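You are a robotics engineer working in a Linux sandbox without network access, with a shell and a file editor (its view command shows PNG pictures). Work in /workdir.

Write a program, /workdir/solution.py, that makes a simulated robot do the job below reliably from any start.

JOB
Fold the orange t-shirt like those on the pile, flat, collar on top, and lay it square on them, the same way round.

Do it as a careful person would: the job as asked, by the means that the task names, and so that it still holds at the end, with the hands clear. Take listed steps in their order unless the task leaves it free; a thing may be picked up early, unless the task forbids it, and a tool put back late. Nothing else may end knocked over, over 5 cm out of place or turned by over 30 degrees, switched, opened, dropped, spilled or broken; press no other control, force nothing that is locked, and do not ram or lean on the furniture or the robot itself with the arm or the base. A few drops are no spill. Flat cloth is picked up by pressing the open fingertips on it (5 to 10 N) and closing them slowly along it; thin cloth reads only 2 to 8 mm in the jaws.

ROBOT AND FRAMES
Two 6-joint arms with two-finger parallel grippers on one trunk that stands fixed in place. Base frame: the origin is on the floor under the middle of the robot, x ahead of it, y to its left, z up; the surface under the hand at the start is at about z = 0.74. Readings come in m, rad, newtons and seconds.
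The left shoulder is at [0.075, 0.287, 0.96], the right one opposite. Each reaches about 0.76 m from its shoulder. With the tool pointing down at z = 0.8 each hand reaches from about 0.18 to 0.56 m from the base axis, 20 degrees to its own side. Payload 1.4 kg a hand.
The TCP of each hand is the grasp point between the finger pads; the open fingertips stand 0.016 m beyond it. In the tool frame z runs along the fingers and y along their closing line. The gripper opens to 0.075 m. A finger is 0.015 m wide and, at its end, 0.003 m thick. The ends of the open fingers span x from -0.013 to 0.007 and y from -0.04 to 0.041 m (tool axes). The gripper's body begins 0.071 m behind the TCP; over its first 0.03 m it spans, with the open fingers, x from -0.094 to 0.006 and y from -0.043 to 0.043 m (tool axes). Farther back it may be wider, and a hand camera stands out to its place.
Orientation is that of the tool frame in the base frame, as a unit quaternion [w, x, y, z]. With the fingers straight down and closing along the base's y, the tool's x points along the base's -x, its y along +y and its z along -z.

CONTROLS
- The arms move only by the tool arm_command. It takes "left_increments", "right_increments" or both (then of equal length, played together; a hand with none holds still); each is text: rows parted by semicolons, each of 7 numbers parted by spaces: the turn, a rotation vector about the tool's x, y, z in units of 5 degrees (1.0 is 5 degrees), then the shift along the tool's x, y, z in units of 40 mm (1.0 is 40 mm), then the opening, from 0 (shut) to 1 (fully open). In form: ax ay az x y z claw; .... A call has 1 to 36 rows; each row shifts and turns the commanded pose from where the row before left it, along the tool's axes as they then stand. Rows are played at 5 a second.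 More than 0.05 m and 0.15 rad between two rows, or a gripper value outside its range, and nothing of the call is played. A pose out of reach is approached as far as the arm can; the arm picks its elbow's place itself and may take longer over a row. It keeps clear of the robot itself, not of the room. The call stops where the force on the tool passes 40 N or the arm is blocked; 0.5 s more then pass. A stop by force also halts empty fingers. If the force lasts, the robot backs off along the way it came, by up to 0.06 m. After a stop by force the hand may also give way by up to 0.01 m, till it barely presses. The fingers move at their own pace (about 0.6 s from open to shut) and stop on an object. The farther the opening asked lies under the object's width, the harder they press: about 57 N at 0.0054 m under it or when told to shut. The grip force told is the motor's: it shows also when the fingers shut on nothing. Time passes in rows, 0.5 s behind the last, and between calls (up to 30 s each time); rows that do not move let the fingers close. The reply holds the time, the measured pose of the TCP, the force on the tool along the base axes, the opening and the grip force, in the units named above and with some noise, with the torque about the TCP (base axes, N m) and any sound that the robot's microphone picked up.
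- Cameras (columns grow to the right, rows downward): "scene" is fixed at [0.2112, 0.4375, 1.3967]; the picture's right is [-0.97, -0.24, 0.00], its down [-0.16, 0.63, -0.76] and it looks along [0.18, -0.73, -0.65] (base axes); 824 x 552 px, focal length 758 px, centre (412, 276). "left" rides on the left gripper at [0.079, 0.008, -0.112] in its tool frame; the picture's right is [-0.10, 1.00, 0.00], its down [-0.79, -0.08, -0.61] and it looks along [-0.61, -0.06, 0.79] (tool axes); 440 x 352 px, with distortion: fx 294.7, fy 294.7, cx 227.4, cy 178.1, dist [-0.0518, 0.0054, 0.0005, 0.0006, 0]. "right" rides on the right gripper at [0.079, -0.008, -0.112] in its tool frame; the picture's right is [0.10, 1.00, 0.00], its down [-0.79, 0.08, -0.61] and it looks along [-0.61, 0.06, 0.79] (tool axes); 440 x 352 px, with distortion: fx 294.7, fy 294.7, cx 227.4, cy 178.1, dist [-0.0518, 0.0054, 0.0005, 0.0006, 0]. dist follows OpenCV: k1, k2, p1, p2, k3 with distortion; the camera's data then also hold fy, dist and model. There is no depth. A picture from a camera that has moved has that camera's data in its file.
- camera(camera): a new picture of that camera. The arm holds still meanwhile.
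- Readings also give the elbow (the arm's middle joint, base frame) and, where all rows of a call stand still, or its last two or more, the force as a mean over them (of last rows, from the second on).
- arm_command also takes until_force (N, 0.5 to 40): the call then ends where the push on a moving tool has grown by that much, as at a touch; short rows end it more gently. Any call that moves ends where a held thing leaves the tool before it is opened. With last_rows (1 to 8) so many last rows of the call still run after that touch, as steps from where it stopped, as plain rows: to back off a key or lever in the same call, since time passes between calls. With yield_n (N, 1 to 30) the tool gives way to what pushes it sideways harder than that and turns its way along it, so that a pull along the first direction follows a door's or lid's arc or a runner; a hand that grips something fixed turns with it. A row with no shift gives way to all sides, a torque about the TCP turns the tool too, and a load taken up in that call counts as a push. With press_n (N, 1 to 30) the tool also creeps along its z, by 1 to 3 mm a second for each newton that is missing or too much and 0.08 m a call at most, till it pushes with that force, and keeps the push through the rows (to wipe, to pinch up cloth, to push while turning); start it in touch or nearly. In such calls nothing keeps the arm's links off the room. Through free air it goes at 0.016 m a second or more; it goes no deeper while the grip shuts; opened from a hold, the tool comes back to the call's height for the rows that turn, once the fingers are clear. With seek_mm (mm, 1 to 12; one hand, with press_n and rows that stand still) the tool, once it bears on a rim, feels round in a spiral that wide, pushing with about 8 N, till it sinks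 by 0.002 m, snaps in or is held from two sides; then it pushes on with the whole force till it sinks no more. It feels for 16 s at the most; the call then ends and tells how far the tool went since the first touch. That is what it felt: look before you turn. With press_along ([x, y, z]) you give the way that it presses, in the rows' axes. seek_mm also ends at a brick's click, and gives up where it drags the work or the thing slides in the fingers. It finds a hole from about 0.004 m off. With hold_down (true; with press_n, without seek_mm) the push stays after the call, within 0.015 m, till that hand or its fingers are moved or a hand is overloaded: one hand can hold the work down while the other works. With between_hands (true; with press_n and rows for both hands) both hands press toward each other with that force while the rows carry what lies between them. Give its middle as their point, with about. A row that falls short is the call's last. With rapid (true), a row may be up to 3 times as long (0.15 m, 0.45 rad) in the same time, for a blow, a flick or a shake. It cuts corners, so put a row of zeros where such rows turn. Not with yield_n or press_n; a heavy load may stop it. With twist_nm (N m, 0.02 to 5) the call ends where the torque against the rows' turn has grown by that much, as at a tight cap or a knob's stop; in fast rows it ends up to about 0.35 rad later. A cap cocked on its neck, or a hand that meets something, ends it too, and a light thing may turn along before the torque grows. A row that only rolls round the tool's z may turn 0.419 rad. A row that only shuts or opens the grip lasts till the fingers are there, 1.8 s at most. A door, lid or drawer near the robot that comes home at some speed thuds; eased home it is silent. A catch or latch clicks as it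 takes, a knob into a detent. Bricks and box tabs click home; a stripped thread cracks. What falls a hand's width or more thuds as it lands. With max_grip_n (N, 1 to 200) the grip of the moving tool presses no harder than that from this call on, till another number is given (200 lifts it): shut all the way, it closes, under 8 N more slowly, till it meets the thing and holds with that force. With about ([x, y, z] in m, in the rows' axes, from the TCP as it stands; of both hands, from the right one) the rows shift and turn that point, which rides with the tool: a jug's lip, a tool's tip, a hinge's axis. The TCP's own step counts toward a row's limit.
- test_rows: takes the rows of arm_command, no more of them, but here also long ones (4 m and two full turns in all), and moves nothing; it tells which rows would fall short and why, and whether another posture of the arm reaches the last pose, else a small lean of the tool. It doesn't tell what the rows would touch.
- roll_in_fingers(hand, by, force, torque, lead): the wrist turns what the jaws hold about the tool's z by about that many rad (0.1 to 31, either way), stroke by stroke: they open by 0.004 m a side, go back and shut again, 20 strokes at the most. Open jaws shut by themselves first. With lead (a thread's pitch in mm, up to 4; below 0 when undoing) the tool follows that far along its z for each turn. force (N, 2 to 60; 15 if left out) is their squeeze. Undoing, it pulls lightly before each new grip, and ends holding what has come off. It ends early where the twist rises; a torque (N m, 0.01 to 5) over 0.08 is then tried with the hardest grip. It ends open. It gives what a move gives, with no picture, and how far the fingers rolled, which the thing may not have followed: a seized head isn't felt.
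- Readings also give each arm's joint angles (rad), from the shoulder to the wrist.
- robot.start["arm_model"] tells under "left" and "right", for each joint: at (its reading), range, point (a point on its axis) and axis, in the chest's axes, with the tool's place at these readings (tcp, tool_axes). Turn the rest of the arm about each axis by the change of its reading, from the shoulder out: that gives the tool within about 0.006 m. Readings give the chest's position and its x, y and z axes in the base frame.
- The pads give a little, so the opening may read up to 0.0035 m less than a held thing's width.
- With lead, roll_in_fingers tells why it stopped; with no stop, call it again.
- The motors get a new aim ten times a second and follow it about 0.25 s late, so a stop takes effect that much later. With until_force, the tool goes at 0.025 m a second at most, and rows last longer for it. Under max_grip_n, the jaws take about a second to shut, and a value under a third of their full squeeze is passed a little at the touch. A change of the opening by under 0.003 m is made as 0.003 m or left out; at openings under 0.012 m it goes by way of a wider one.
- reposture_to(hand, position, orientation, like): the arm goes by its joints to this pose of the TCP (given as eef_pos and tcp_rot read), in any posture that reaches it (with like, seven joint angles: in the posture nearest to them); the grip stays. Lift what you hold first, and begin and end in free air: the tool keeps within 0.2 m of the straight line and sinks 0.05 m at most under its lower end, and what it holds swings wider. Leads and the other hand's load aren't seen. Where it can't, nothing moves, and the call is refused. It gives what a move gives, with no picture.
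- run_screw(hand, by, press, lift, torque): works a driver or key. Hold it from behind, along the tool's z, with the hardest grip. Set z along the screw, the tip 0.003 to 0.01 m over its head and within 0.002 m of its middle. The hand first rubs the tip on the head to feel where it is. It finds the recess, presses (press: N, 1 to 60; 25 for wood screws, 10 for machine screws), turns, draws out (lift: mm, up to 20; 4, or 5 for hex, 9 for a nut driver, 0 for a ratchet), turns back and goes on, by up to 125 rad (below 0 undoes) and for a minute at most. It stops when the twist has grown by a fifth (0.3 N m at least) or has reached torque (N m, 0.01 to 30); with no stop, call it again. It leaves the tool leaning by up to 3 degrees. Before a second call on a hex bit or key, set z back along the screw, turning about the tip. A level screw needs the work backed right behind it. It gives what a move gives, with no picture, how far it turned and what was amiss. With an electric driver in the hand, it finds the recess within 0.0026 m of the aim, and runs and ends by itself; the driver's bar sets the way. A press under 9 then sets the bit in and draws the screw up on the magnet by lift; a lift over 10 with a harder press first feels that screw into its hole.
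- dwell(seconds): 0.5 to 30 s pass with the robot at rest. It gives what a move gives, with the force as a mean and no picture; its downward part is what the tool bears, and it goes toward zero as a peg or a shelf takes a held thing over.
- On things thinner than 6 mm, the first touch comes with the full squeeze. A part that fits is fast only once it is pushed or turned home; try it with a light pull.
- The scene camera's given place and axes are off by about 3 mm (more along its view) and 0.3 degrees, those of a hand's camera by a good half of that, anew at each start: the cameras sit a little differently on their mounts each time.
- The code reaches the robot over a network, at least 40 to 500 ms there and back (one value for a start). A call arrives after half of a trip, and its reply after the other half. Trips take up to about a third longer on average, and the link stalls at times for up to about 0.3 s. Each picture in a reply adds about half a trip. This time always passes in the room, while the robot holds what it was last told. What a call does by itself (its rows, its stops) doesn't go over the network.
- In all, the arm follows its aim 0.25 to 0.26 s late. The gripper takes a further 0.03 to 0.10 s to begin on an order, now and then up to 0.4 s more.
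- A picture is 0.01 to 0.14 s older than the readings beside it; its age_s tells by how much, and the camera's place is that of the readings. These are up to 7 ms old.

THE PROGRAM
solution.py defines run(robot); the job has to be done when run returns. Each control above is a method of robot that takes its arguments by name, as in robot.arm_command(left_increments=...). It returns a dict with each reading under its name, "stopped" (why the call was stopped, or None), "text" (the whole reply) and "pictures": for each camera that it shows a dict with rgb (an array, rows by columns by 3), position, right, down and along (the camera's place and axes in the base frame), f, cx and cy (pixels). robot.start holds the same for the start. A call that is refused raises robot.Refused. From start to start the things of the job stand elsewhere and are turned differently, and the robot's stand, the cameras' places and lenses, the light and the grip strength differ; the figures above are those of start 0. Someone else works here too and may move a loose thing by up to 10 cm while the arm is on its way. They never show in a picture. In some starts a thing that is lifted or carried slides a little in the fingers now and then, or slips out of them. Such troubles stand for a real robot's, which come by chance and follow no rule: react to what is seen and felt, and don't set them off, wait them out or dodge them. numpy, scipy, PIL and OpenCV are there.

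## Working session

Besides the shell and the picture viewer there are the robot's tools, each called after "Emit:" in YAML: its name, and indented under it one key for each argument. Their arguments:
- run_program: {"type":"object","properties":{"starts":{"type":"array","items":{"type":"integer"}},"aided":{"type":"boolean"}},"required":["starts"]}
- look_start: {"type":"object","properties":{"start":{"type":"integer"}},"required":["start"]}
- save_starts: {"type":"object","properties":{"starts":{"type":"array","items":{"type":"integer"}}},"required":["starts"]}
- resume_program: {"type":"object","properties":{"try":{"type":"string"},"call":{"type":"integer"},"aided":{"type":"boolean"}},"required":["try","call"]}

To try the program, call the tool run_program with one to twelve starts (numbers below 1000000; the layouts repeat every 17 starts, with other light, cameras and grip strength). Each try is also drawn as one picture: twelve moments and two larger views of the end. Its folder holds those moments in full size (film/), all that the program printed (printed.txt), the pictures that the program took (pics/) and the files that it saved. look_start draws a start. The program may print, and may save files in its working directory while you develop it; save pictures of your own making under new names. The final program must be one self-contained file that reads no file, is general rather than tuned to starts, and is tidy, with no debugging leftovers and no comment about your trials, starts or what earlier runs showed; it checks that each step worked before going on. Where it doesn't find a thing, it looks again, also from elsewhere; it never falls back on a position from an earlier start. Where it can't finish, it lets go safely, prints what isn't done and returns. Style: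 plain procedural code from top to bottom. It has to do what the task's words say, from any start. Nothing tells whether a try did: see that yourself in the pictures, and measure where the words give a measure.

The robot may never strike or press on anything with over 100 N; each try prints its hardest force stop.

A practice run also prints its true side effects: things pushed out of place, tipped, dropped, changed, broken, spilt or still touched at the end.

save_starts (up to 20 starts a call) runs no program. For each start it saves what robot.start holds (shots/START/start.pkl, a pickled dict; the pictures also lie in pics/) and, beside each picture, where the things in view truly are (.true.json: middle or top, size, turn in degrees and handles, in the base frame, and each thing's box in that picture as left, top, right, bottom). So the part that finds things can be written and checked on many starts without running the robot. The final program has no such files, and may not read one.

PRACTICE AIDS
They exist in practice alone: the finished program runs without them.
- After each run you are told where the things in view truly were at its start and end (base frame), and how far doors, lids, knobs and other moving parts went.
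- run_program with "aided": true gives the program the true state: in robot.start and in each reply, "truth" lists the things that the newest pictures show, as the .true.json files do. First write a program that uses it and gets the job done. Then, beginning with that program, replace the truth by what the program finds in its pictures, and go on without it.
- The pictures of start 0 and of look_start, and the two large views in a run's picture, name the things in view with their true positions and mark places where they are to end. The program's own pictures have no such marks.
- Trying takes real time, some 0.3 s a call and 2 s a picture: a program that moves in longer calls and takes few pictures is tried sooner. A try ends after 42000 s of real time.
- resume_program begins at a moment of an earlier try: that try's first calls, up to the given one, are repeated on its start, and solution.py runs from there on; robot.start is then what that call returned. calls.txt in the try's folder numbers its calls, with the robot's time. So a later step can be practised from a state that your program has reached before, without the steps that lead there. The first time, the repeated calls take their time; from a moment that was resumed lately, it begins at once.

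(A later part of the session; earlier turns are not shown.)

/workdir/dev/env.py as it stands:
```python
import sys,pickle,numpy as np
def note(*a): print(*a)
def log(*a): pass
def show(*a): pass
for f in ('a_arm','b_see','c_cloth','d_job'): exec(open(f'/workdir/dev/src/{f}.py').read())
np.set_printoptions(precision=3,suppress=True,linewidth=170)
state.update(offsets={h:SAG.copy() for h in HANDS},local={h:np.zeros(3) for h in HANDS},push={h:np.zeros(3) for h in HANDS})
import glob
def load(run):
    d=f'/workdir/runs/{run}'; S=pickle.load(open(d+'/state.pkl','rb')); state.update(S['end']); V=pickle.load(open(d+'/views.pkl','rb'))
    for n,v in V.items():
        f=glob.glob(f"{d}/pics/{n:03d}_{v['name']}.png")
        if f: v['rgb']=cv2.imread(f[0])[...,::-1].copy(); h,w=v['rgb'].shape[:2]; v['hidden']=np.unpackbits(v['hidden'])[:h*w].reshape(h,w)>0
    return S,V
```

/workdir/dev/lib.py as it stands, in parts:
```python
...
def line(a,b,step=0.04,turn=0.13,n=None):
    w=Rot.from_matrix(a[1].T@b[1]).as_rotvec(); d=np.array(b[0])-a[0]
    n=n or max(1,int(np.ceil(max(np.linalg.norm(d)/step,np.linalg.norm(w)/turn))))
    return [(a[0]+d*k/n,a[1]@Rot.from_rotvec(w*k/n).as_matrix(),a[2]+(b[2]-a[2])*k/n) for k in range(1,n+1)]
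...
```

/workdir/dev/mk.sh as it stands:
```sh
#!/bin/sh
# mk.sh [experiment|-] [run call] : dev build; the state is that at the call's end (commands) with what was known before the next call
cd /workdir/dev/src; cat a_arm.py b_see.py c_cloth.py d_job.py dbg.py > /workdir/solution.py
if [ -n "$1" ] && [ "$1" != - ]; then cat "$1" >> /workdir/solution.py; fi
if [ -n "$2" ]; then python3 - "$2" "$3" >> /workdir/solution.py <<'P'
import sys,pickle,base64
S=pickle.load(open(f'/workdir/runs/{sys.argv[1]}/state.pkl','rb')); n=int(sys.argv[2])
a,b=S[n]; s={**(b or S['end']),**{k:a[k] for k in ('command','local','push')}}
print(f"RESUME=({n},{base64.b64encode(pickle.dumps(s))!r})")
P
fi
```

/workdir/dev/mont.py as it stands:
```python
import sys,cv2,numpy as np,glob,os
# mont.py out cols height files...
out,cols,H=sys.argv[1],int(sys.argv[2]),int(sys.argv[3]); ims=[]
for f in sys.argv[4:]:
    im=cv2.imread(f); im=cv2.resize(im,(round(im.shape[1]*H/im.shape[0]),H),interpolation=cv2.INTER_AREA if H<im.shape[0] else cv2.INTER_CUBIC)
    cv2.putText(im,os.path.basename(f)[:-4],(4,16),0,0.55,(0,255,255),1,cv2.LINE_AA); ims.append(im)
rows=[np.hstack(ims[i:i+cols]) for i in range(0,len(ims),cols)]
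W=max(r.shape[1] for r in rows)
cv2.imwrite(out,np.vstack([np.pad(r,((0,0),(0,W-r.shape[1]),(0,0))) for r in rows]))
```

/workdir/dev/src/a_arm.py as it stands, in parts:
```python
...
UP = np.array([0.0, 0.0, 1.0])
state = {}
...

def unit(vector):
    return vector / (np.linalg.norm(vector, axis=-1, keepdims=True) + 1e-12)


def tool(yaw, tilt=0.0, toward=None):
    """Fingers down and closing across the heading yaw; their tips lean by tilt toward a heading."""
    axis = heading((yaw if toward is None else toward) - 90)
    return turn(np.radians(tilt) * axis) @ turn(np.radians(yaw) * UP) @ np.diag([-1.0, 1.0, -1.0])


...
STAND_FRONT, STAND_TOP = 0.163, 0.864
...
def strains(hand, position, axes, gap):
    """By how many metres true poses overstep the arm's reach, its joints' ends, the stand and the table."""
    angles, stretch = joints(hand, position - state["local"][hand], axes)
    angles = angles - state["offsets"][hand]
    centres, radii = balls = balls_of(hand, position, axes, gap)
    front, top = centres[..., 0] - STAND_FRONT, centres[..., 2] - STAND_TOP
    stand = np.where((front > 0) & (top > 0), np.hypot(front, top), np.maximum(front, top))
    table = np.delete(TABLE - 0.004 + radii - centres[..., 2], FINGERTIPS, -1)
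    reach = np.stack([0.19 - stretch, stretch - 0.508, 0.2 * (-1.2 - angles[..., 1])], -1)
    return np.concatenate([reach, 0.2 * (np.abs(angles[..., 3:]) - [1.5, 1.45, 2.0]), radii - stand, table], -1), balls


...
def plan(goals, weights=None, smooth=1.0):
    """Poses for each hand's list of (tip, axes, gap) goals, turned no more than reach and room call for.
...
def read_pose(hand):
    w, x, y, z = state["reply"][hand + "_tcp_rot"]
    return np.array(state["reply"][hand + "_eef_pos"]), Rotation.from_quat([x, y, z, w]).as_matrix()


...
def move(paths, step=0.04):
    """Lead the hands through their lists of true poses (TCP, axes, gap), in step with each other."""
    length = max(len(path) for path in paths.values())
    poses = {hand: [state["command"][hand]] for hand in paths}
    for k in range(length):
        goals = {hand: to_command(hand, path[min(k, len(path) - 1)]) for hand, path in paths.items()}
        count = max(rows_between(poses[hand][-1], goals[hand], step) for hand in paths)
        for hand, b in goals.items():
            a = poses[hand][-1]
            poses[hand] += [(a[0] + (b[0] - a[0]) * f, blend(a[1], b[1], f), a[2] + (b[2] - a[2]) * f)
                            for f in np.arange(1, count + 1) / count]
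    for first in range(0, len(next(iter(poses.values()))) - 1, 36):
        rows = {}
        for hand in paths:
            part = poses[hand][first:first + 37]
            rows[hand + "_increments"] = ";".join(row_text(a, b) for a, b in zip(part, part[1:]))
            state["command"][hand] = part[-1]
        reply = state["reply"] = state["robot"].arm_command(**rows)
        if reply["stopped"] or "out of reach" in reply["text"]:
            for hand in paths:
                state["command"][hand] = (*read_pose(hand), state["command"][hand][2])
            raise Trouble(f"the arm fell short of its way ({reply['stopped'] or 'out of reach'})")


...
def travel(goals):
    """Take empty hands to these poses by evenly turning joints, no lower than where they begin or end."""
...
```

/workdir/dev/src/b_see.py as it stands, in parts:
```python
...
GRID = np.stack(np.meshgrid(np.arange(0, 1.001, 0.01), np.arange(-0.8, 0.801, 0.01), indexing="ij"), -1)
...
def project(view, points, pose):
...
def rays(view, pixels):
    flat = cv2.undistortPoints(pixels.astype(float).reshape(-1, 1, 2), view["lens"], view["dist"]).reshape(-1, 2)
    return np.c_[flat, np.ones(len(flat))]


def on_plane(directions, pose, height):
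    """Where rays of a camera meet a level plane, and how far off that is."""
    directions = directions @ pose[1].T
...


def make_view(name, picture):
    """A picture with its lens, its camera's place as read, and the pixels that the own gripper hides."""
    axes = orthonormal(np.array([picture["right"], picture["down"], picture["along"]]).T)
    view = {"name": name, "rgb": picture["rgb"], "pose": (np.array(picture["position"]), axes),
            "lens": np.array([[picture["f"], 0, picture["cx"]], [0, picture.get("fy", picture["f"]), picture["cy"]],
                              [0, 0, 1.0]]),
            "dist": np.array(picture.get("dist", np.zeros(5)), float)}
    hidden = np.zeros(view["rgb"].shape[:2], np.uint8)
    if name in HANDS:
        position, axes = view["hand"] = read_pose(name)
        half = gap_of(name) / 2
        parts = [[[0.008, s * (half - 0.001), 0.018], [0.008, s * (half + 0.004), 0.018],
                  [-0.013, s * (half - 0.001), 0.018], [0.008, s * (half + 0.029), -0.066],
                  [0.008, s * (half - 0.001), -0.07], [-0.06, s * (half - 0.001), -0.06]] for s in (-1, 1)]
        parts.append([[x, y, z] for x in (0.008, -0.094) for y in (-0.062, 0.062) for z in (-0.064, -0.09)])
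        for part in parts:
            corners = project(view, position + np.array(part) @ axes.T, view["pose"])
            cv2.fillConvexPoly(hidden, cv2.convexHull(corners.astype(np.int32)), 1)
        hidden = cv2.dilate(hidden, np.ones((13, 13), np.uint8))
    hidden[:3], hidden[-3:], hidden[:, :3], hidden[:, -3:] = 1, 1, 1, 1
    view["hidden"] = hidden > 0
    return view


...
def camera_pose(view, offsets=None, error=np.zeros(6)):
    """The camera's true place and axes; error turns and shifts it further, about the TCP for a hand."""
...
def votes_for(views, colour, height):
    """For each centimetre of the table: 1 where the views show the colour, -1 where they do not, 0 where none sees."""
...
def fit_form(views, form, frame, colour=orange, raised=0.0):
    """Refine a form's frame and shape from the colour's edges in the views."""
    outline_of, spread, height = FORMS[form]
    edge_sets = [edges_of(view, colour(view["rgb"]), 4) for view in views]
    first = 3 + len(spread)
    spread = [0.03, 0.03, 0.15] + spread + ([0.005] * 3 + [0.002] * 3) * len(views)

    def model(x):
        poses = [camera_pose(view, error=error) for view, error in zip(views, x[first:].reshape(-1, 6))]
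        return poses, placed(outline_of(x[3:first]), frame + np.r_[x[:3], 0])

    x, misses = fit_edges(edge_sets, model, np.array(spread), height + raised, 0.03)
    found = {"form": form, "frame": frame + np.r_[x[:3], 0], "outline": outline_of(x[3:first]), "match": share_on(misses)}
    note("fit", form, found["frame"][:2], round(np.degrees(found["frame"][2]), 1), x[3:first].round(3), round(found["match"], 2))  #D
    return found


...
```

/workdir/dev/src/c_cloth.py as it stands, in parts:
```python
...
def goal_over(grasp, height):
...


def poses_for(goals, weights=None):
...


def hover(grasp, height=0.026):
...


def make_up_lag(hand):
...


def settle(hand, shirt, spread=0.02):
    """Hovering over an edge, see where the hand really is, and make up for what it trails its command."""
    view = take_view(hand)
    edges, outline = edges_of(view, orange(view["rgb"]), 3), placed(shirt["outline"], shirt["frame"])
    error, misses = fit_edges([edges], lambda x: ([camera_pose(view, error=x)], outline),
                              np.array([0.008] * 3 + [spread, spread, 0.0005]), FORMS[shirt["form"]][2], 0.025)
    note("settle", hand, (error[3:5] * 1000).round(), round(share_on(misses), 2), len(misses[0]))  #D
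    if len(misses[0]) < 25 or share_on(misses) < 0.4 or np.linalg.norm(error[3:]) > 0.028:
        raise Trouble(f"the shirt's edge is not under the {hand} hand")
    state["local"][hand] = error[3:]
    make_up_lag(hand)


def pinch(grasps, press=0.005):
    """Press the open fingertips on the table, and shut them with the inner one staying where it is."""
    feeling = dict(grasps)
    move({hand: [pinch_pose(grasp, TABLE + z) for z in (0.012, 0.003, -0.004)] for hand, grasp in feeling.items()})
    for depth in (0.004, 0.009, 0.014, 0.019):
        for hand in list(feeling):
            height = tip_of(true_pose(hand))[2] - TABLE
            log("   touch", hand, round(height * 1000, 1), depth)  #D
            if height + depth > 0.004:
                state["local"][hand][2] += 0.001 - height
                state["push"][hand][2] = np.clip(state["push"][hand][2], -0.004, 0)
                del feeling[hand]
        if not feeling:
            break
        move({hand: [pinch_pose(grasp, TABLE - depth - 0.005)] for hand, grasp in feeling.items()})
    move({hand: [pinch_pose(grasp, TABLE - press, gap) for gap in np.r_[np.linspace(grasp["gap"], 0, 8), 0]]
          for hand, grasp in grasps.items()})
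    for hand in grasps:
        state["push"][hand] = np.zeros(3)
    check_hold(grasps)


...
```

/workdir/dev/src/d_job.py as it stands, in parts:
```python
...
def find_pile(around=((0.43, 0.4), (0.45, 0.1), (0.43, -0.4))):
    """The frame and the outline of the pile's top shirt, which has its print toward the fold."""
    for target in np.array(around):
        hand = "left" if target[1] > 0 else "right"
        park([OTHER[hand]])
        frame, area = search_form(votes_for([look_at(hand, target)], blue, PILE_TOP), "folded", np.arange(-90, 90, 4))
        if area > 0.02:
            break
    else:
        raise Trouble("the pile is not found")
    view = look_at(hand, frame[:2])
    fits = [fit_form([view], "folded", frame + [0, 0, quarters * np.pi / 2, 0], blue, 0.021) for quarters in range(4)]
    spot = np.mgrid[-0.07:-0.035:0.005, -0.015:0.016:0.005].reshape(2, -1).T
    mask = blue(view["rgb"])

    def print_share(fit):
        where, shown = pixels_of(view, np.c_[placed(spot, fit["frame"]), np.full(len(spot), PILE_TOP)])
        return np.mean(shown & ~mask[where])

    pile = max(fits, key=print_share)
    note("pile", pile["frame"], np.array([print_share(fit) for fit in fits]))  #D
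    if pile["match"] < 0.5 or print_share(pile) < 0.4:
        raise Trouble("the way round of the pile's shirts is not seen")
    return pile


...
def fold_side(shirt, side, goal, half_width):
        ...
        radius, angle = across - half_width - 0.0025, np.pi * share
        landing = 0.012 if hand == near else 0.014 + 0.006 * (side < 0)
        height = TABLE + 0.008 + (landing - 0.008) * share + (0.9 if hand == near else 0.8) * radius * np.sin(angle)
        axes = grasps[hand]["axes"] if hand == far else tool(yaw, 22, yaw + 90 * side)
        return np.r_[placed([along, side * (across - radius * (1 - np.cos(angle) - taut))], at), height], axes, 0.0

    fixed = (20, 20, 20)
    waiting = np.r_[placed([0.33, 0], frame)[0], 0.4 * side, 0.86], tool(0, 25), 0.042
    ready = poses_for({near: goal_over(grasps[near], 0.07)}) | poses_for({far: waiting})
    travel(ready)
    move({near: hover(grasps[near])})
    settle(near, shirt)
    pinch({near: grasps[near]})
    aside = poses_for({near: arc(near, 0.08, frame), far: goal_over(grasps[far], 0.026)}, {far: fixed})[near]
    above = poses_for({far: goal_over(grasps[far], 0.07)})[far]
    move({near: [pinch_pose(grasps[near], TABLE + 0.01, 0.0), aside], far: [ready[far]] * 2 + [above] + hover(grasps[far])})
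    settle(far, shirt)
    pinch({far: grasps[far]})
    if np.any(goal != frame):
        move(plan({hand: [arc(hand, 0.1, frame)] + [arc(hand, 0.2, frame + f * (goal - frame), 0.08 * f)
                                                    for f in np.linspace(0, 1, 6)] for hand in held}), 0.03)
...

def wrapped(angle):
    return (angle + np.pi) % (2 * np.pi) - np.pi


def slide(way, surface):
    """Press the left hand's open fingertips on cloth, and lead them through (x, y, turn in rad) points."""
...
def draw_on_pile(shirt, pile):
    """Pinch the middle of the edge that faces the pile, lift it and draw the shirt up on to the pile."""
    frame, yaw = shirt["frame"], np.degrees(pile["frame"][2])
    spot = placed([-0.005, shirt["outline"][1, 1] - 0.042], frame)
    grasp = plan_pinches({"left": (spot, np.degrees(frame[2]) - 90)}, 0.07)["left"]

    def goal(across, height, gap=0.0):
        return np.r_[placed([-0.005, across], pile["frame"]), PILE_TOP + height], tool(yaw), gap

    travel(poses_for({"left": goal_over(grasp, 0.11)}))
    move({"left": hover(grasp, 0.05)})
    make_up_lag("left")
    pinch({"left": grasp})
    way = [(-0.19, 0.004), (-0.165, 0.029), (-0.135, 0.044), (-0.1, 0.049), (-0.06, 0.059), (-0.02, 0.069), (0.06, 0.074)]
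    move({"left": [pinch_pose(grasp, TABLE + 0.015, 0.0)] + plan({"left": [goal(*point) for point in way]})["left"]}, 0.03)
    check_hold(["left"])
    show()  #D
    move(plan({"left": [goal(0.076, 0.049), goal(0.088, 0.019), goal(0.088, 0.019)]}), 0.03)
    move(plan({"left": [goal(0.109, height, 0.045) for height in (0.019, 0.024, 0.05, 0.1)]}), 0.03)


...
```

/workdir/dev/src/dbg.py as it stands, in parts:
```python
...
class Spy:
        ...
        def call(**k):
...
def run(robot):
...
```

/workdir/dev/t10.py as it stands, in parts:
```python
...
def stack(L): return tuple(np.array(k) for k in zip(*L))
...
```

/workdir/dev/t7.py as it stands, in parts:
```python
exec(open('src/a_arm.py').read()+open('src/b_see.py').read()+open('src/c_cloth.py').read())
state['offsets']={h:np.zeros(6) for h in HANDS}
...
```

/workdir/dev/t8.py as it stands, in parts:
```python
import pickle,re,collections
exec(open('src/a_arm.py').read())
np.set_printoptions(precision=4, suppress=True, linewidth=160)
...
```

View /tmp/m.png

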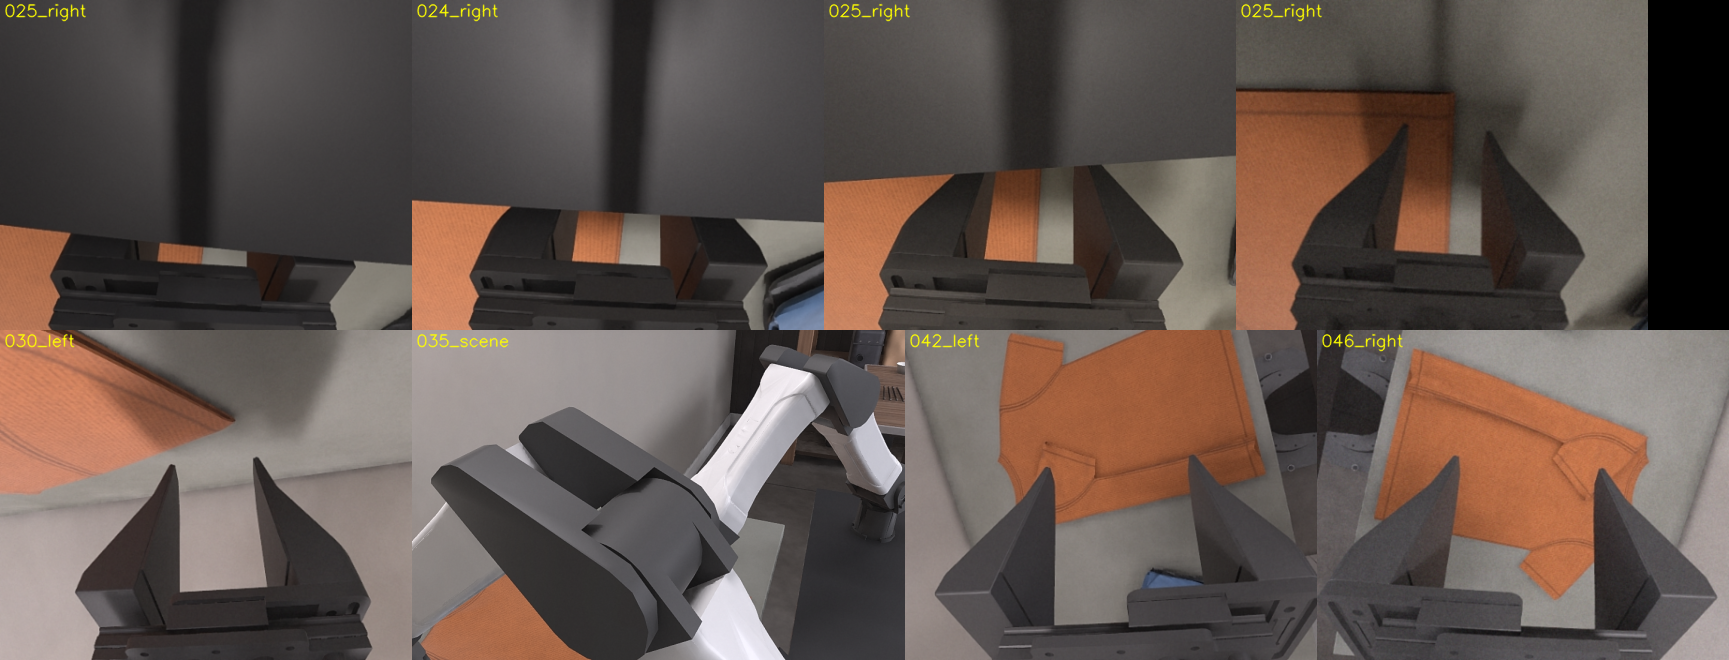

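```bash
cd /workdir/dev; python3 - <<'E'
p='src/a_arm.py'; s=open(p).read()
s=s.replace('''    front, top = centres[..., 0] - STAND_FRONT, centres[..., 2] - STAND_TOP
''','''    front, top = centres[..., 0] - STAND_FRONT - 0.004, centres[..., 2] - STAND_TOP - 0.009
''')
s=s.replace('''        if reply["stopped"] or "out of reach" in reply["text"]:
''','''        short = max(np.linalg.norm(read_pose(hand)[0] - state["command"][hand][0]) for hand in paths)
        if reply["stopped"] or ("out of reach" in reply["text"] and short > 0.02):
''')
open(p,'w').write(s)
p='src/b_see.py'; s=open(p).read()
s=s.replace('''    view["hidden"] = hidden > 0
''','''    pixels = np.indices(hidden.shape)[::-1, ::4, ::4]
    stand = on_plane(rays(view, pixels.reshape(2, -1).T), camera_pose(view), STAND_TOP)[0][:, 0] < STAND_FRONT + 0.004
    stand = cv2.resize(stand.reshape(pixels.shape[1:]).astype(np.uint8), hidden.shape[::-1])
    view["hidden"] = (hidden | stand) > 0
''')
s=s.replace("and the pixels that the own gripper hides","and the pixels that the own gripper or the stand hides")
open(p,'w').write(s)
p='src/c_cloth.py'; s=open(p).read()
s=s.replace('''Hovering over an edge, see where the hand really is, and make up for what it trails its command.''','''Close over an edge of the shirt, see by how much the hand is off the place where it is thought to be.''')
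s=s.replace('''    state["local"][hand] = error[3:]
    make_up_lag(hand)
''','''    state["local"][hand] = error[3:]
''')
s=s.replace('''    feeling = dict(grasps)
''','''    feeling = dict(grasps)
    for hand in grasps:
        make_up_lag(hand)
''')
s=s.replace('''"""Press the open fingertips on the table, and shut''','''"""From hovering, press the open fingertips on the table, and shut''')
open(p,'w').write(s)
p='src/d_job.py'; s=open(p).read()
s=s.replace('''    ready = poses_for({near: goal_over(grasps[near], 0.07)}) | poses_for({far: waiting})
    travel(ready)
    move({near: hover(grasps[near])})
    settle(near, shirt)
''','''    past_stand = np.maximum(goal_over(grasps[near], 0.04)[0], [0.215, -1, 0]), tool(yaw, -28), 0.042
    ready = poses_for({near: (past_stand[0] + 0.04 * UP, *past_stand[1:])}) | poses_for({far: waiting})
    travel(ready)
    move(plan({near: [past_stand] * 2}))
    settle(near, shirt)
    move({near: hover(grasps[near])})
''')
s=s.replace('''    move({"left": hover(grasp, 0.05)})
    make_up_lag("left")
''','''    move({"left": hover(grasp, 0.05)})
''')
s=s.replace('''    note("pile", pile["frame"]''','''    pile["frame"][2] = wrapped(pile["frame"][2])
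    note("pile", pile["frame"]''')
s=s.replace('''def wrapped(angle):
    return (angle + np.pi) % (2 * np.pi) - np.pi


''','')
open(p,'w').write(s)
p='src/a_arm.py'; s=open(p).read()
s=s.replace('''def unit(vector):''','''def wrapped(angle):
    return (angle + np.pi) % (2 * np.pi) - np.pi


def unit(vector):''')
open(p,'w').write(s)
p='src/b_see.py'; s=open(p).read()
s=s.replace('''    note("fit", form,''','''    (note if colour is orange else log)("fit", form,''')
open(p,'w').write(s)
p='env.py'; s=open(p).read()
s=s.replace('''    for n,v in V.items():
        f=glob.glob(f"{d}/pics/{n:03d}_{v['name']}.png")
        if f: v['rgb']=cv2.imread(f[0])[...,::-1].copy();''','''    F=[f for f in sorted(glob.glob(d+'/pics/*.png')) if '/000_' not in f]
    if 0 in V: F=[d+'/pics/000_scene.png']+F
    for (n,v),f in zip(sorted(V.items())[::-1],F[::-1]):
        assert v['name'] in f; v['file']=f; v['rgb']=cv2.imread(f)[...,::-1].copy();''')
open(p,'w').write(s)
E
./mk.sh; python3 fake.py 2 7 8 9 13 4 14 12| cut -c1-250; grep -h "pinch" /tmp/log.txt | grep change
```

```text
2 folded t=165 {'arms': (-0.001, 77), 'reach': (-0.001, 31), 'stand': (0.003, 80), 'wall': (-0.148, 6)}
7 folded t=164 {'arms': (-0.001, 75), 'reach': (0.001, 39), 'stand': (0.005, 78), 'wall': (-0.148, 83)}
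8 folded t=166 {'arms': (-0.001, 77), 'reach': (0.001, 20), 'stand': (0.003, 80), 'wall': (-0.148, 6)}
9 folded t=164 {'arms': (-0.001, 75), 'reach': (-0.0, 39), 'stand': (0.0, 77), 'wall': (-0.148, 6)}
13 folded t=168 {'arms': (-0.001, 77), 'reach': (0.003, 41), 'stand': (0.002, 80), 'wall': (-0.142, 17)}
4 folded t=165 {'arms': (-0.001, 75), 'reach': (0.003, 20), 'stand': (0.005, 78), 'wall': (-0.146, 17)}
14 folded t=165 {'arms': (-0.001, 77), 'reach': (-0.0, 26), 'stand': (0.003, 80), 'wall': (-0.148, 85)}
12 folded t=165 {'arms': (-0.001, 77), 'reach': (-0.001, 49), 'stand': (0.003, 80), 'wall': (-0.148, 6)}
   pinch right [0.219 0.141] change 0 lean 0.0 tilt 6.0
   pinch left [0.582 0.23 ] change 0 lean -0.0 tilt -10.0
   pinch left [ 0.214 -0.164] change 7 lean -0.0 tilt 5.0
   pinch right [ 0.576 -0.257] change 0 lean 0.0 tilt -8.0
   pinch left [0.665 0.083] change -359 lean 0.0 tilt -43.0
   pinch right [ 0.666 -0.087] change -1 lean -0.0 tilt -43.0
```

Emit:
run_program:
  starts: [13,14,2,4,8,10]
  aided: true

```text
start 13: the program ran to its end; ended at 168 s after 88 calls; force stops 0; side effects: none; picture: runs/030_start13/film.png
truly, at the start (base frame, m): orange t-shirt middle [0.542, -0.135, 0.742], its own corners (two of the hem, then the upper outer ends) [[0.253, -0.266, 0.742], [0.321, 0.093, 0.743], [0.717, 0.111, 0.742], [0.615, -0.428, 0.743]], the middle of its top edge [0.762, -0.177, 0.742], 100% lying open; folded blue t-shirt middle [0.427, 0.36, 0.771], turned -117.0 degrees; folded grey t-shirt middle [0.428, 0.365, 0.75], turned -118.0 degrees
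truly, at the end (base frame, m): orange t-shirt middle [0.335, -0.012, 0.754], its own corners (two of the hem, then the upper outer ends) [[0.238, -0.035, 0.751], [0.23, 0.034, 0.751], [0.316, -0.046, 0.757], [0.362, -0.017, 0.748]], the middle of its top edge [0.21, -0.012, 0.738], 28% lying open; folded blue t-shirt middle [0.427, 0.36, 0.771], turned -117.0 degrees; folded grey t-shirt middle [0.428, 0.365, 0.75], turned -118.0 degrees
[11] survey [ 0.289 -0.083 -0.181  0.991] [0.99, 0.99, 0.97, 0.98, 0.77]
[15] pile [ 0.421  0.365 -0.442  1.   ] [0.875 0.    0.    0.   ]
[19] settle right [ 2. -1.] 0.99 120
[24] settle left [  2. -12.] 0.98 131
[38] forms [0.1   0.123 0.099 0.055]
[38] fit half [ 0.244 -0.005] 1.6 [ 0.005 -0.005 -0.014  0.     0.     0.    -0.     0.    -0.   ] 0.99
[41] settle left [-1.  1.] 0.98 116
[46] settle right [11. 10.] 0.95 92
[58] forms [0.014 0.036 0.072 0.048]
[58] fit strip [ 0.24 -0.01] 1.3 [ 0.002 -0.005 -0.014 -0.004 -0.006 -0.01  -0.001  0.006 -0.005] 0.98
[70] forms [0.016 0.036 0.076 0.048]
[70] fit strip [ 0.22  -0.008] 1.0 [-0.001 -0.007 -0.013 -0.001 -0.005 -0.012 -0.     0.004 -0.004] 0.96
[74] settle left [ 1. -4.] 0.65 145
[75] settle right [3. 5.] 0.67 143
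[87] forms [0.    0.    0.015 0.042]
[87] fit folded [ 0.328 -0.007] 1.0 [ 0.002  0.001 -0.001] 0.95

start 14: the program ran to its end; ended at 168 s after 77 calls; force stops 0; side effects: work tee is still touched; picture: runs/030_start14/film.png
truly, at the start (base frame, m): orange t-shirt middle [0.443, -0.125, 0.742], its own corners (two of the hem, then the upper outer ends) [[0.194, -0.322, 0.742], [0.173, 0.043, 0.743], [0.554, 0.157, 0.743], [0.585, -0.391, 0.743]], the middle of its top edge [0.667, -0.112, 0.742], 100% lying open; folded blue t-shirt middle [0.461, 0.351, 0.771], turned -99.0 degrees; folded grey t-shirt middle [0.462, 0.345, 0.75], turned -100.0 degrees
truly, at the end (base frame, m): orange t-shirt middle [0.487, 0.008, 0.746], its own corners (two of the hem, then the upper outer ends) [[0.233, -0.026, 0.751], [0.244, 0.05, 0.756], [0.607, -0.042, 0.752], [0.613, 0.06, 0.757]], the middle of its top edge [0.707, -0.004, 0.742], 55% lying open; folded blue t-shirt middle [0.461, 0.351, 0.771], turned -99.0 degrees; folded grey t-shirt middle [0.462, 0.345, 0.75], turned -100.0 degrees
[11] survey [ 0.184 -0.144  0.059  0.996] [0.79, 0.99, 0.98, 0.91, 0.58]
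[15] pile [ 0.472  0.347 -0.161  1.   ] [0.946 0.    0.    0.   ]
[19] settle right [-8. -2.] 0.98 132
[24] settle left [ 9. -5.] 0.99 90
[38] forms [0.108 0.127 0.098 0.055]
[38] fit half [ 0.198 -0.001] -0.5 [ 0.001  0.003 -0.001  0.    -0.     0.     0.002  0.    -0.   ] 0.9
[41] settle left [1. 1.] 0.99 116
[46] settle right [ 7. -9.] 0.99 81
[57] forms [0.025 0.046 0.087 0.052]
[57] fit strip [ 0.191 -0.002] -0.5 [-0.003  0.002 -0.004 -0.001 -0.002 -0.003  0.002  0.004 -0.007] 0.99
[69] forms [0.019 0.041 0.084 0.053]
[69] fit strip [0.215 0.007] -1.5 [-0.001  0.001 -0.003  0.    -0.002 -0.003  0.004  0.004 -0.008] 0.96
[73] settle left [ -1. -10.] 0.67 137
[74] settle right [  0. -12.] 0.66 127
[77] EXC Trouble('the right hand has no hold of the shirt') ['job:942', 'fold_in_half:852', 'pinch:674', 'check_hold:680']

start 2: the program ran to its end; ended at 135 s after 74 calls; force stops 0; side effects: none; picture: runs/030_start2/film.png
truly, at the start (base frame, m): orange t-shirt middle [0.436, -0.041, 0.742], its own corners (two of the hem, then the upper outer ends) [[0.176, -0.223, 0.742], [0.177, 0.142, 0.743], [0.563, 0.233, 0.743], [0.562, -0.316, 0.743]], the middle of its top edge [0.66, -0.042, 0.742], 100% lying open; folded blue t-shirt middle [0.388, 0.411, 0.771], turned -61.0 degrees; folded grey t-shirt middle [0.388, 0.412, 0.75], turned -63.0 degrees
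truly, at the end (base frame, m): orange t-shirt middle [0.47, -0.001, 0.746], its own corners (two of the hem, then the upper outer ends) [[0.215, -0.04, 0.748], [0.224, 0.058, 0.757], [0.589, -0.056, 0.748], [0.582, 0.045, 0.765]], the middle of its top edge [0.689, -0.02, 0.742], 57% lying open; folded blue t-shirt middle [0.388, 0.411, 0.771], turned -61.0 degrees; folded grey t-shirt middle [0.388, 0.412, 0.75], turned -63.0 degrees
[11] survey [ 0.177 -0.042 -0.004  0.994] [0.98, 0.92, 0.98, 0.83, 0.58]
[15] pile [0.383 0.41  0.478 1.   ] [0.875 0.    0.    0.   ]
[19] settle right [-7. -2.] 0.98 131
[24] settle left [ 19. -10.] 0.93 91
[38] forms [0.104 0.121 0.096 0.055]
[38] fit half [0.174 0.003] -0.1 [-0.001  0.    -0.008  0.    -0.    -0.     0.001  0.    -0.   ] 0.9
[41] settle left [4. 5.] 0.99 133
[46] settle right [8. 6.] 0.99 80
[58] forms [0.029 0.048 0.087 0.053]
[58] fit strip [0.167 0.002] -1.5 [-0.     0.002 -0.005  0.004  0.002 -0.007  0.002  0.001 -0.002] 0.92
[70] forms [0.014 0.043 0.084 0.051]
[70] fit strip [0.212 0.013] -3.4 [ 0.002  0.001 -0.002  0.004  0.    -0.007  0.006  0.003 -0.009] 0.99
[74] settle left [ 3. -2.] 0.25 409
[74] EXC Trouble("the shirt's edge is not under the left hand") ['job:942', 'fold_in_half:851', 'settle:649']

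start 4: the program ran to its end; ended at 167 s after 86 calls; force stops 0; side effects: none; picture: runs/030_start4/film.png
truly, at the start (base frame, m): orange t-shirt middle [0.507, 0.004, 0.742], its own corners (two of the hem, then the upper outer ends) [[0.251, -0.184, 0.742], [0.243, 0.18, 0.743], [0.628, 0.281, 0.743], [0.64, -0.268, 0.743]], the middle of its top edge [0.731, 0.009, 0.742], 100% lying open
truly, at the end (base frame, m): orange t-shirt middle [0.34, 0.007, 0.753], its own corners (two of the hem, then the upper outer ends) [[0.237, -0.023, 0.75], [0.232, 0.046, 0.749], [0.307, -0.024, 0.748], [0.386, -0.037, 0.755]], the middle of its top edge [0.219, 0.009, 0.744], 28% lying open; folded blue t-shirt middle [0.45, 0.527, 0.771], turned -87.0 degrees; folded grey t-shirt middle [0.453, 0.53, 0.75], turned -88.0 degrees
[11] survey [ 0.248 -0.003  0.025  0.992] [0.98, 0.98, 0.98, 0.99, 0.96]
[15] pile [0.442 0.529 0.042 1.   ] [0.    0.    0.    0.964]
[19] settle right [ 4. -5.] 0.99 124
[24] settle left [11. -8.] 0.95 99
[36] forms [0.099 0.125 0.098 0.056]
[36] fit half [0.242 0.011] 1.3 [ 0.006 -0.003 -0.009 -0.     0.     0.     0.001  0.    -0.   ] 0.95
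[39] settle left [0. 6.] 0.99 119
[44] settle right [11. 16.] 0.93 94
[56] forms [0.019 0.041 0.081 0.05 ]
[56] fit strip [0.241 0.01 ] 0.3 [-0.002 -0.002 -0.004 -0.001  0.    -0.008  0.     0.003 -0.003] 0.96
[68] forms [0.023 0.044 0.083 0.052]
[68] fit strip [0.217 0.014] -0.2 [ 0.002 -0.003 -0.007  0.     0.    -0.008  0.002  0.002 -0.004] 0.94
[72] settle left [ 5. -2.] 0.46 220
[73] settle right [-4. 10.] 0.75 134
[85] forms [0.    0.002 0.016 0.043]
[85] fit folded [0.333 0.013] 1.0 [-0.002  0.011 -0.002] 0.81

start 8: the program ran to its end; ended at 213 s after 88 calls; force stops 0; side effects: none; picture: runs/030_start8/film.png
truly, at the start (base frame, m): orange t-shirt middle [0.452, -0.016, 0.742], its own corners (two of the hem, then the upper outer ends) [[0.175, -0.171, 0.742], [0.212, 0.192, 0.742], [0.606, 0.244, 0.742], [0.55, -0.302, 0.742]], the middle of its top edge [0.675, -0.039, 0.742], 100% lying open; folded blue t-shirt middle [0.303, 0.45, 0.771], turned -76.0 degrees; folded grey t-shirt middle [0.306, 0.458, 0.75], turned -77.0 degrees
truly, at the end (base frame, m): orange t-shirt middle [0.326, 0.014, 0.753], its own corners (two of the hem, then the upper outer ends) [[0.221, -0.01, 0.75], [0.235, 0.044, 0.75], [0.283, -0.002, 0.745], [0.321, 0.018, 0.755]], the middle of its top edge [0.206, 0.012, 0.742], 29% lying open; folded blue t-shirt middle [0.303, 0.45, 0.771], turned -76.0 degrees; folded grey t-shirt middle [0.306, 0.458, 0.75], turned -77.0 degrees
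[11] survey [ 0.196  0.007 -0.101  0.993] [0.99, 0.98, 0.98, 0.97, 0.79]
[15] pile [0.304 0.452 0.232 1.   ] [0.982 0.    0.    0.   ]
[19] settle right [-9. -4.] 0.99 106
[24] settle left [11. -5.] 0.94 95
[38] forms [0.096 0.118 0.097 0.055]
[38] fit half [0.187 0.016] -2.5 [-0.015 -0.008 -0.005  0.     0.    -0.     0.002  0.     0.   ] 0.94
[41] settle left [11.  4.] 0.99 134
[46] settle right [6. 7.] 0.99 80
[57] forms [0.023 0.04  0.079 0.051]
[57] fit strip [0.18  0.011] -4.0 [-0.008 -0.003 -0.    -0.003 -0.003 -0.007  0.005  0.002 -0.006] 0.98
[69] forms [0.009 0.034 0.075 0.05 ]
[69] fit strip [0.215 0.018] -5.6 [-0.006 -0.003 -0.001 -0.006 -0.004 -0.005  0.006  0.002 -0.008] 0.99
[73] settle left [ 6. -4.] 0.71 182
[74] settle right [-6. -2.] 0.71 127
[87] forms [0.    0.003 0.02  0.043]
[87] fit folded [0.325 0.013] -5.1 [-0.002  0.01  -0.003] 0.89

start 10: the program ran to its end; ended at 180 s after 88 calls; force stops 0; side effects: none; picture: runs/030_start10/film.png
truly, at the start (base frame, m): orange t-shirt middle [0.523, -0.108, 0.742], its own corners (two of the hem, then the upper outer ends) [[0.249, -0.268, 0.742], [0.279, 0.095, 0.742], [0.672, 0.155, 0.743], [0.627, -0.392, 0.742]], the middle of its top edge [0.746, -0.126, 0.742], 100% lying open; folded blue t-shirt middle [0.535, 0.381, 0.771], turned -108.0 degrees; folded grey t-shirt middle [0.535, 0.38, 0.75], turned -109.0 degrees
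truly, at the end (base frame, m): orange t-shirt middle [0.323, -0.011, 0.753], its own corners (two of the hem, then the upper outer ends) [[0.221, -0.027, 0.749], [0.224, 0.036, 0.749], [0.297, -0.036, 0.756], [0.335, -0.022, 0.745]], the middle of its top edge [0.206, -0.02, 0.745], 29% lying open; folded blue t-shirt middle [0.535, 0.381, 0.771], turned -108.0 degrees; folded grey t-shirt middle [0.535, 0.38, 0.75], turned -109.0 degrees
[11] survey [ 0.277 -0.091 -0.069  0.99 ] [0.99, 0.99, 0.99, 0.93, 0.85]
[15] pile [ 0.546  0.383 -0.312  1.   ] [0.    0.    0.    0.929]
[19] settle right [-4. -0.] 0.99 110
[24] settle left [  9. -10.] 0.93 115
[38] forms [0.109 0.133 0.105 0.055]
[38] fit half [ 0.247 -0.002] 1.7 [ 0.    -0.001 -0.005  0.    -0.    -0.     0.001 -0.    -0.   ] 0.92
[41] settle left [5. 5.] 0.98 120
[46] settle right [ 8. 21.] 0.99 92
[58] forms [0.018 0.038 0.075 0.049]
[58] fit strip [ 0.243 -0.009] 1.2 [-0.004 -0.002 -0.005 -0.005 -0.004 -0.006  0.003  0.005 -0.008] 1.0
[70] forms [0.022 0.04  0.08  0.05 ]
[70] fit strip [ 0.216 -0.005] 0.7 [-0.004 -0.003 -0.006 -0.002 -0.003 -0.006  0.     0.004 -0.005] 0.99
[74] settle left [ 3. -4.] 0.65 146
[75] settle right [-6. 12.] 0.65 140
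[87] forms [0.    0.004 0.016 0.042]
[87] fit folded [ 0.329 -0.013] 1.2 [-0.005  0.018 -0.   ] 0.85
```

```bash
cd /workdir/dev; cat > ov.py <<'E'
# ov.py out cols size run:call[:z] ... : rectified top views round the orange
from env import *
out,cols,S=sys.argv[1],int(sys.argv[2]),int(sys.argv[3]); ims=[]; cache={}
for a in sys.argv[4:]:
    run,n,*r=a.split(':'); 
    if run not in cache: cache[run]=load(run)
    St,V=cache[run]; state.update(St['end']); keys=[k for k in sorted(V) if V[k]['name']!='scene']; n=int(n); n=keys[n] if n<0 else n; v=V[n]
    z=float(r[0]) if r else 0.748
    vt=votes_for([v],orange,z)>0; nn,l,st,_=cv2.connectedComponentsWithStats(vt.astype('u1')); P=GRID[l==1+st[1:,4].argmax()]; c=(P.min(0)+P.max(0))/2; h=max(np.ptp(P,axis=0).max()/2+0.035,0.17)
    G=c+np.stack(np.meshgrid(np.linspace(h,-h,S),np.linspace(h,-h,S),indexing='ij'),-1)
    pix=project(v,np.concatenate([G,np.full((S,S,1),z)],-1),camera_pose(v)).astype('f4'); im=cv2.remap(v['rgb'],pix[...,0],pix[...,1],cv2.INTER_CUBIC)
    g=np.percentile(im,98); im=np.clip(im*(235.0/g),0,255).astype('u1')
    cv2.putText(im,f"{run[4:]} {n} {v['name']}",(4,14),0,0.5,(255,255,0),1,cv2.LINE_AA); cv2.line(im,(5,S-6),(5+round(S*0.05/2/h),S-6),(255,255,0),2); ims.append(im[...,::-1])
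rows=[np.hstack(ims[i:i+cols]) for i in range(0,len(ims),cols)]; W=max(r.shape[1] for r in rows)
cv2.imwrite(out,np.vstack([np.pad(r,((0,0),(0,W-r.shape[1]),(0,0))) for r in rows]))
E
for s in 13 14 2 4 8 10; do echo $s $(grep camera ../runs/030_start$s/log.txt | grep -v scene | sed 's/ camera.*camera.: .\(.\).*/\1/; s/<[a-z_<]*[a-z]\([lr]\)$/_\1/; s/look_at_//; s/\[//; s/\] //' | tail -12); done; tail -1 ../runs/030_start13/log.txt | cut -c1-300; grep "w=" ../runs/030_start13/log.txt | tail -1
```

```text
13 34l 37r 41settle_l 46settle_r 54l 57r 66l 69r 74settle_l 75settle_r 83l 86r
14 19settle_r 24settle_l 34l 37r 41settle_l 46settle_r 53l 56r 65l 68r 73settle_l 74settle_r
2 15l 19settle_r 24settle_l 34l 37r 41settle_l 46settle_r 54l 57r 66l 69r 74settle_l
4 32l 35r 39settle_l 44settle_r 52l 55r 64l 67r 72settle_l 73settle_r 81l 84r
8 34l 37r 41settle_l 46settle_r 53l 56r 65l 68r 73settle_l 74settle_r 83l 86r
10 34l 37r 41settle_l 46settle_r 54l 57r 66l 69r 74settle_l 75settle_r 83l 86r
     [('blue', [0.427, 0.36, 0.771], -27.0, 0), ('grey', [0.428, 0.365, 0.75], -28.0, 0)] [([[0.213, -0.103, 0.755], [0.446, -0.113, 0.749], [0.444, 0.092, 0.748], [0.209, 0.082, 0.766]], 0.779)]
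[88] show camera {'camera': 'scene'} w=979
```

```bash
cd /workdir/dev; python3 ov.py /tmp/m.png 4 440 030_start13:69 030_start14:68 030_start2:69 030_start4:67 030_start8:68 030_start10:69 030_start13:86 030_start4:84 030_start8:86 030_start10:86 030_start13:83 030_start4:81; python3 mont.py /tmp/m2.png 4 330 $(for s in 14 2 4 13; do ls ../runs/030_start$s/pics/*left.png | tail -$([ $s = 4 -o $s = 13 ] && echo 2 || echo 1) | head -1;  done) $(for s in 14 4 13 10; do ls ../runs/030_start$s/pics/*right.png | tail -$([ $s != 14 ] && echo 2 || echo 1) | head -1;  done); grep -A16 "^\[72\]" ../runs/030_start14/log.txt | cut -c1-150 | tail -16
```

```text
[72] fold_in_half t=161.2 w=822 n=2 l tip=[0.674 0.103 0.774] err=[-0.  0.  3.] F=[-6.  1.  1.] gap=0.0547 gf=0
[72] fold_in_half t=161.2 w=822 n=2 r tip=[ 0.66  -0.114  0.769] err=[-4. -2.  2.] F=[-6. -2.  1.] gap=0.0545 gf=0
[73] settle<fold_in_half camera {'camera': 'left'} w=823
## settle left [ -1. -10.] 0.67 137
[74] settle<fold_in_half camera {'camera': 'right'} w=824
## settle right [  0. -12.] 0.66 127
[75] pinch<fold_in_half t=164.0 w=836 n=3 l tip=[0.676 0.109 0.739] err=[ 0. -3.  6.] F=[0. 1. 6.] gap=0.0547 gf=0
[75] pinch<fold_in_half t=164.0 w=836 n=3 r tip=[ 0.673 -0.096  0.737] err=[4. 3. 9.] F=[-5. -1.  7.] gap=0.0545 gf=0
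   touch left -0.8 0.004
   touch right 3.1 0.004
[76] pinch<fold_in_half t=165.1 w=854 n=1 l tip=[0.679 0.107 0.738] err=[ 4. -5. 10.] F=[0. 0. 6.] gap=0.0547 gf=0
   touch left -1.4 0.009
[77] pinch<fold_in_half t=167.8 w=907 n=9 l tip=[0.668 0.09  0.739] err=[12. -3. 10.] F=[-1.  2.  4.] gap=0.0014 gf=43
[77] pinch<fold_in_half t=167.8 w=907 n=9 r tip=[ 0.659 -0.078  0.736] err=[9. 2. 6.] F=[5. 0. 3.] gap=0.0 gf=46
## EXC Trouble('the right hand has no hold of the shirt') ['job:942', 'fold_in_half:852', 'pinch:674', 'check_hold:680']
```

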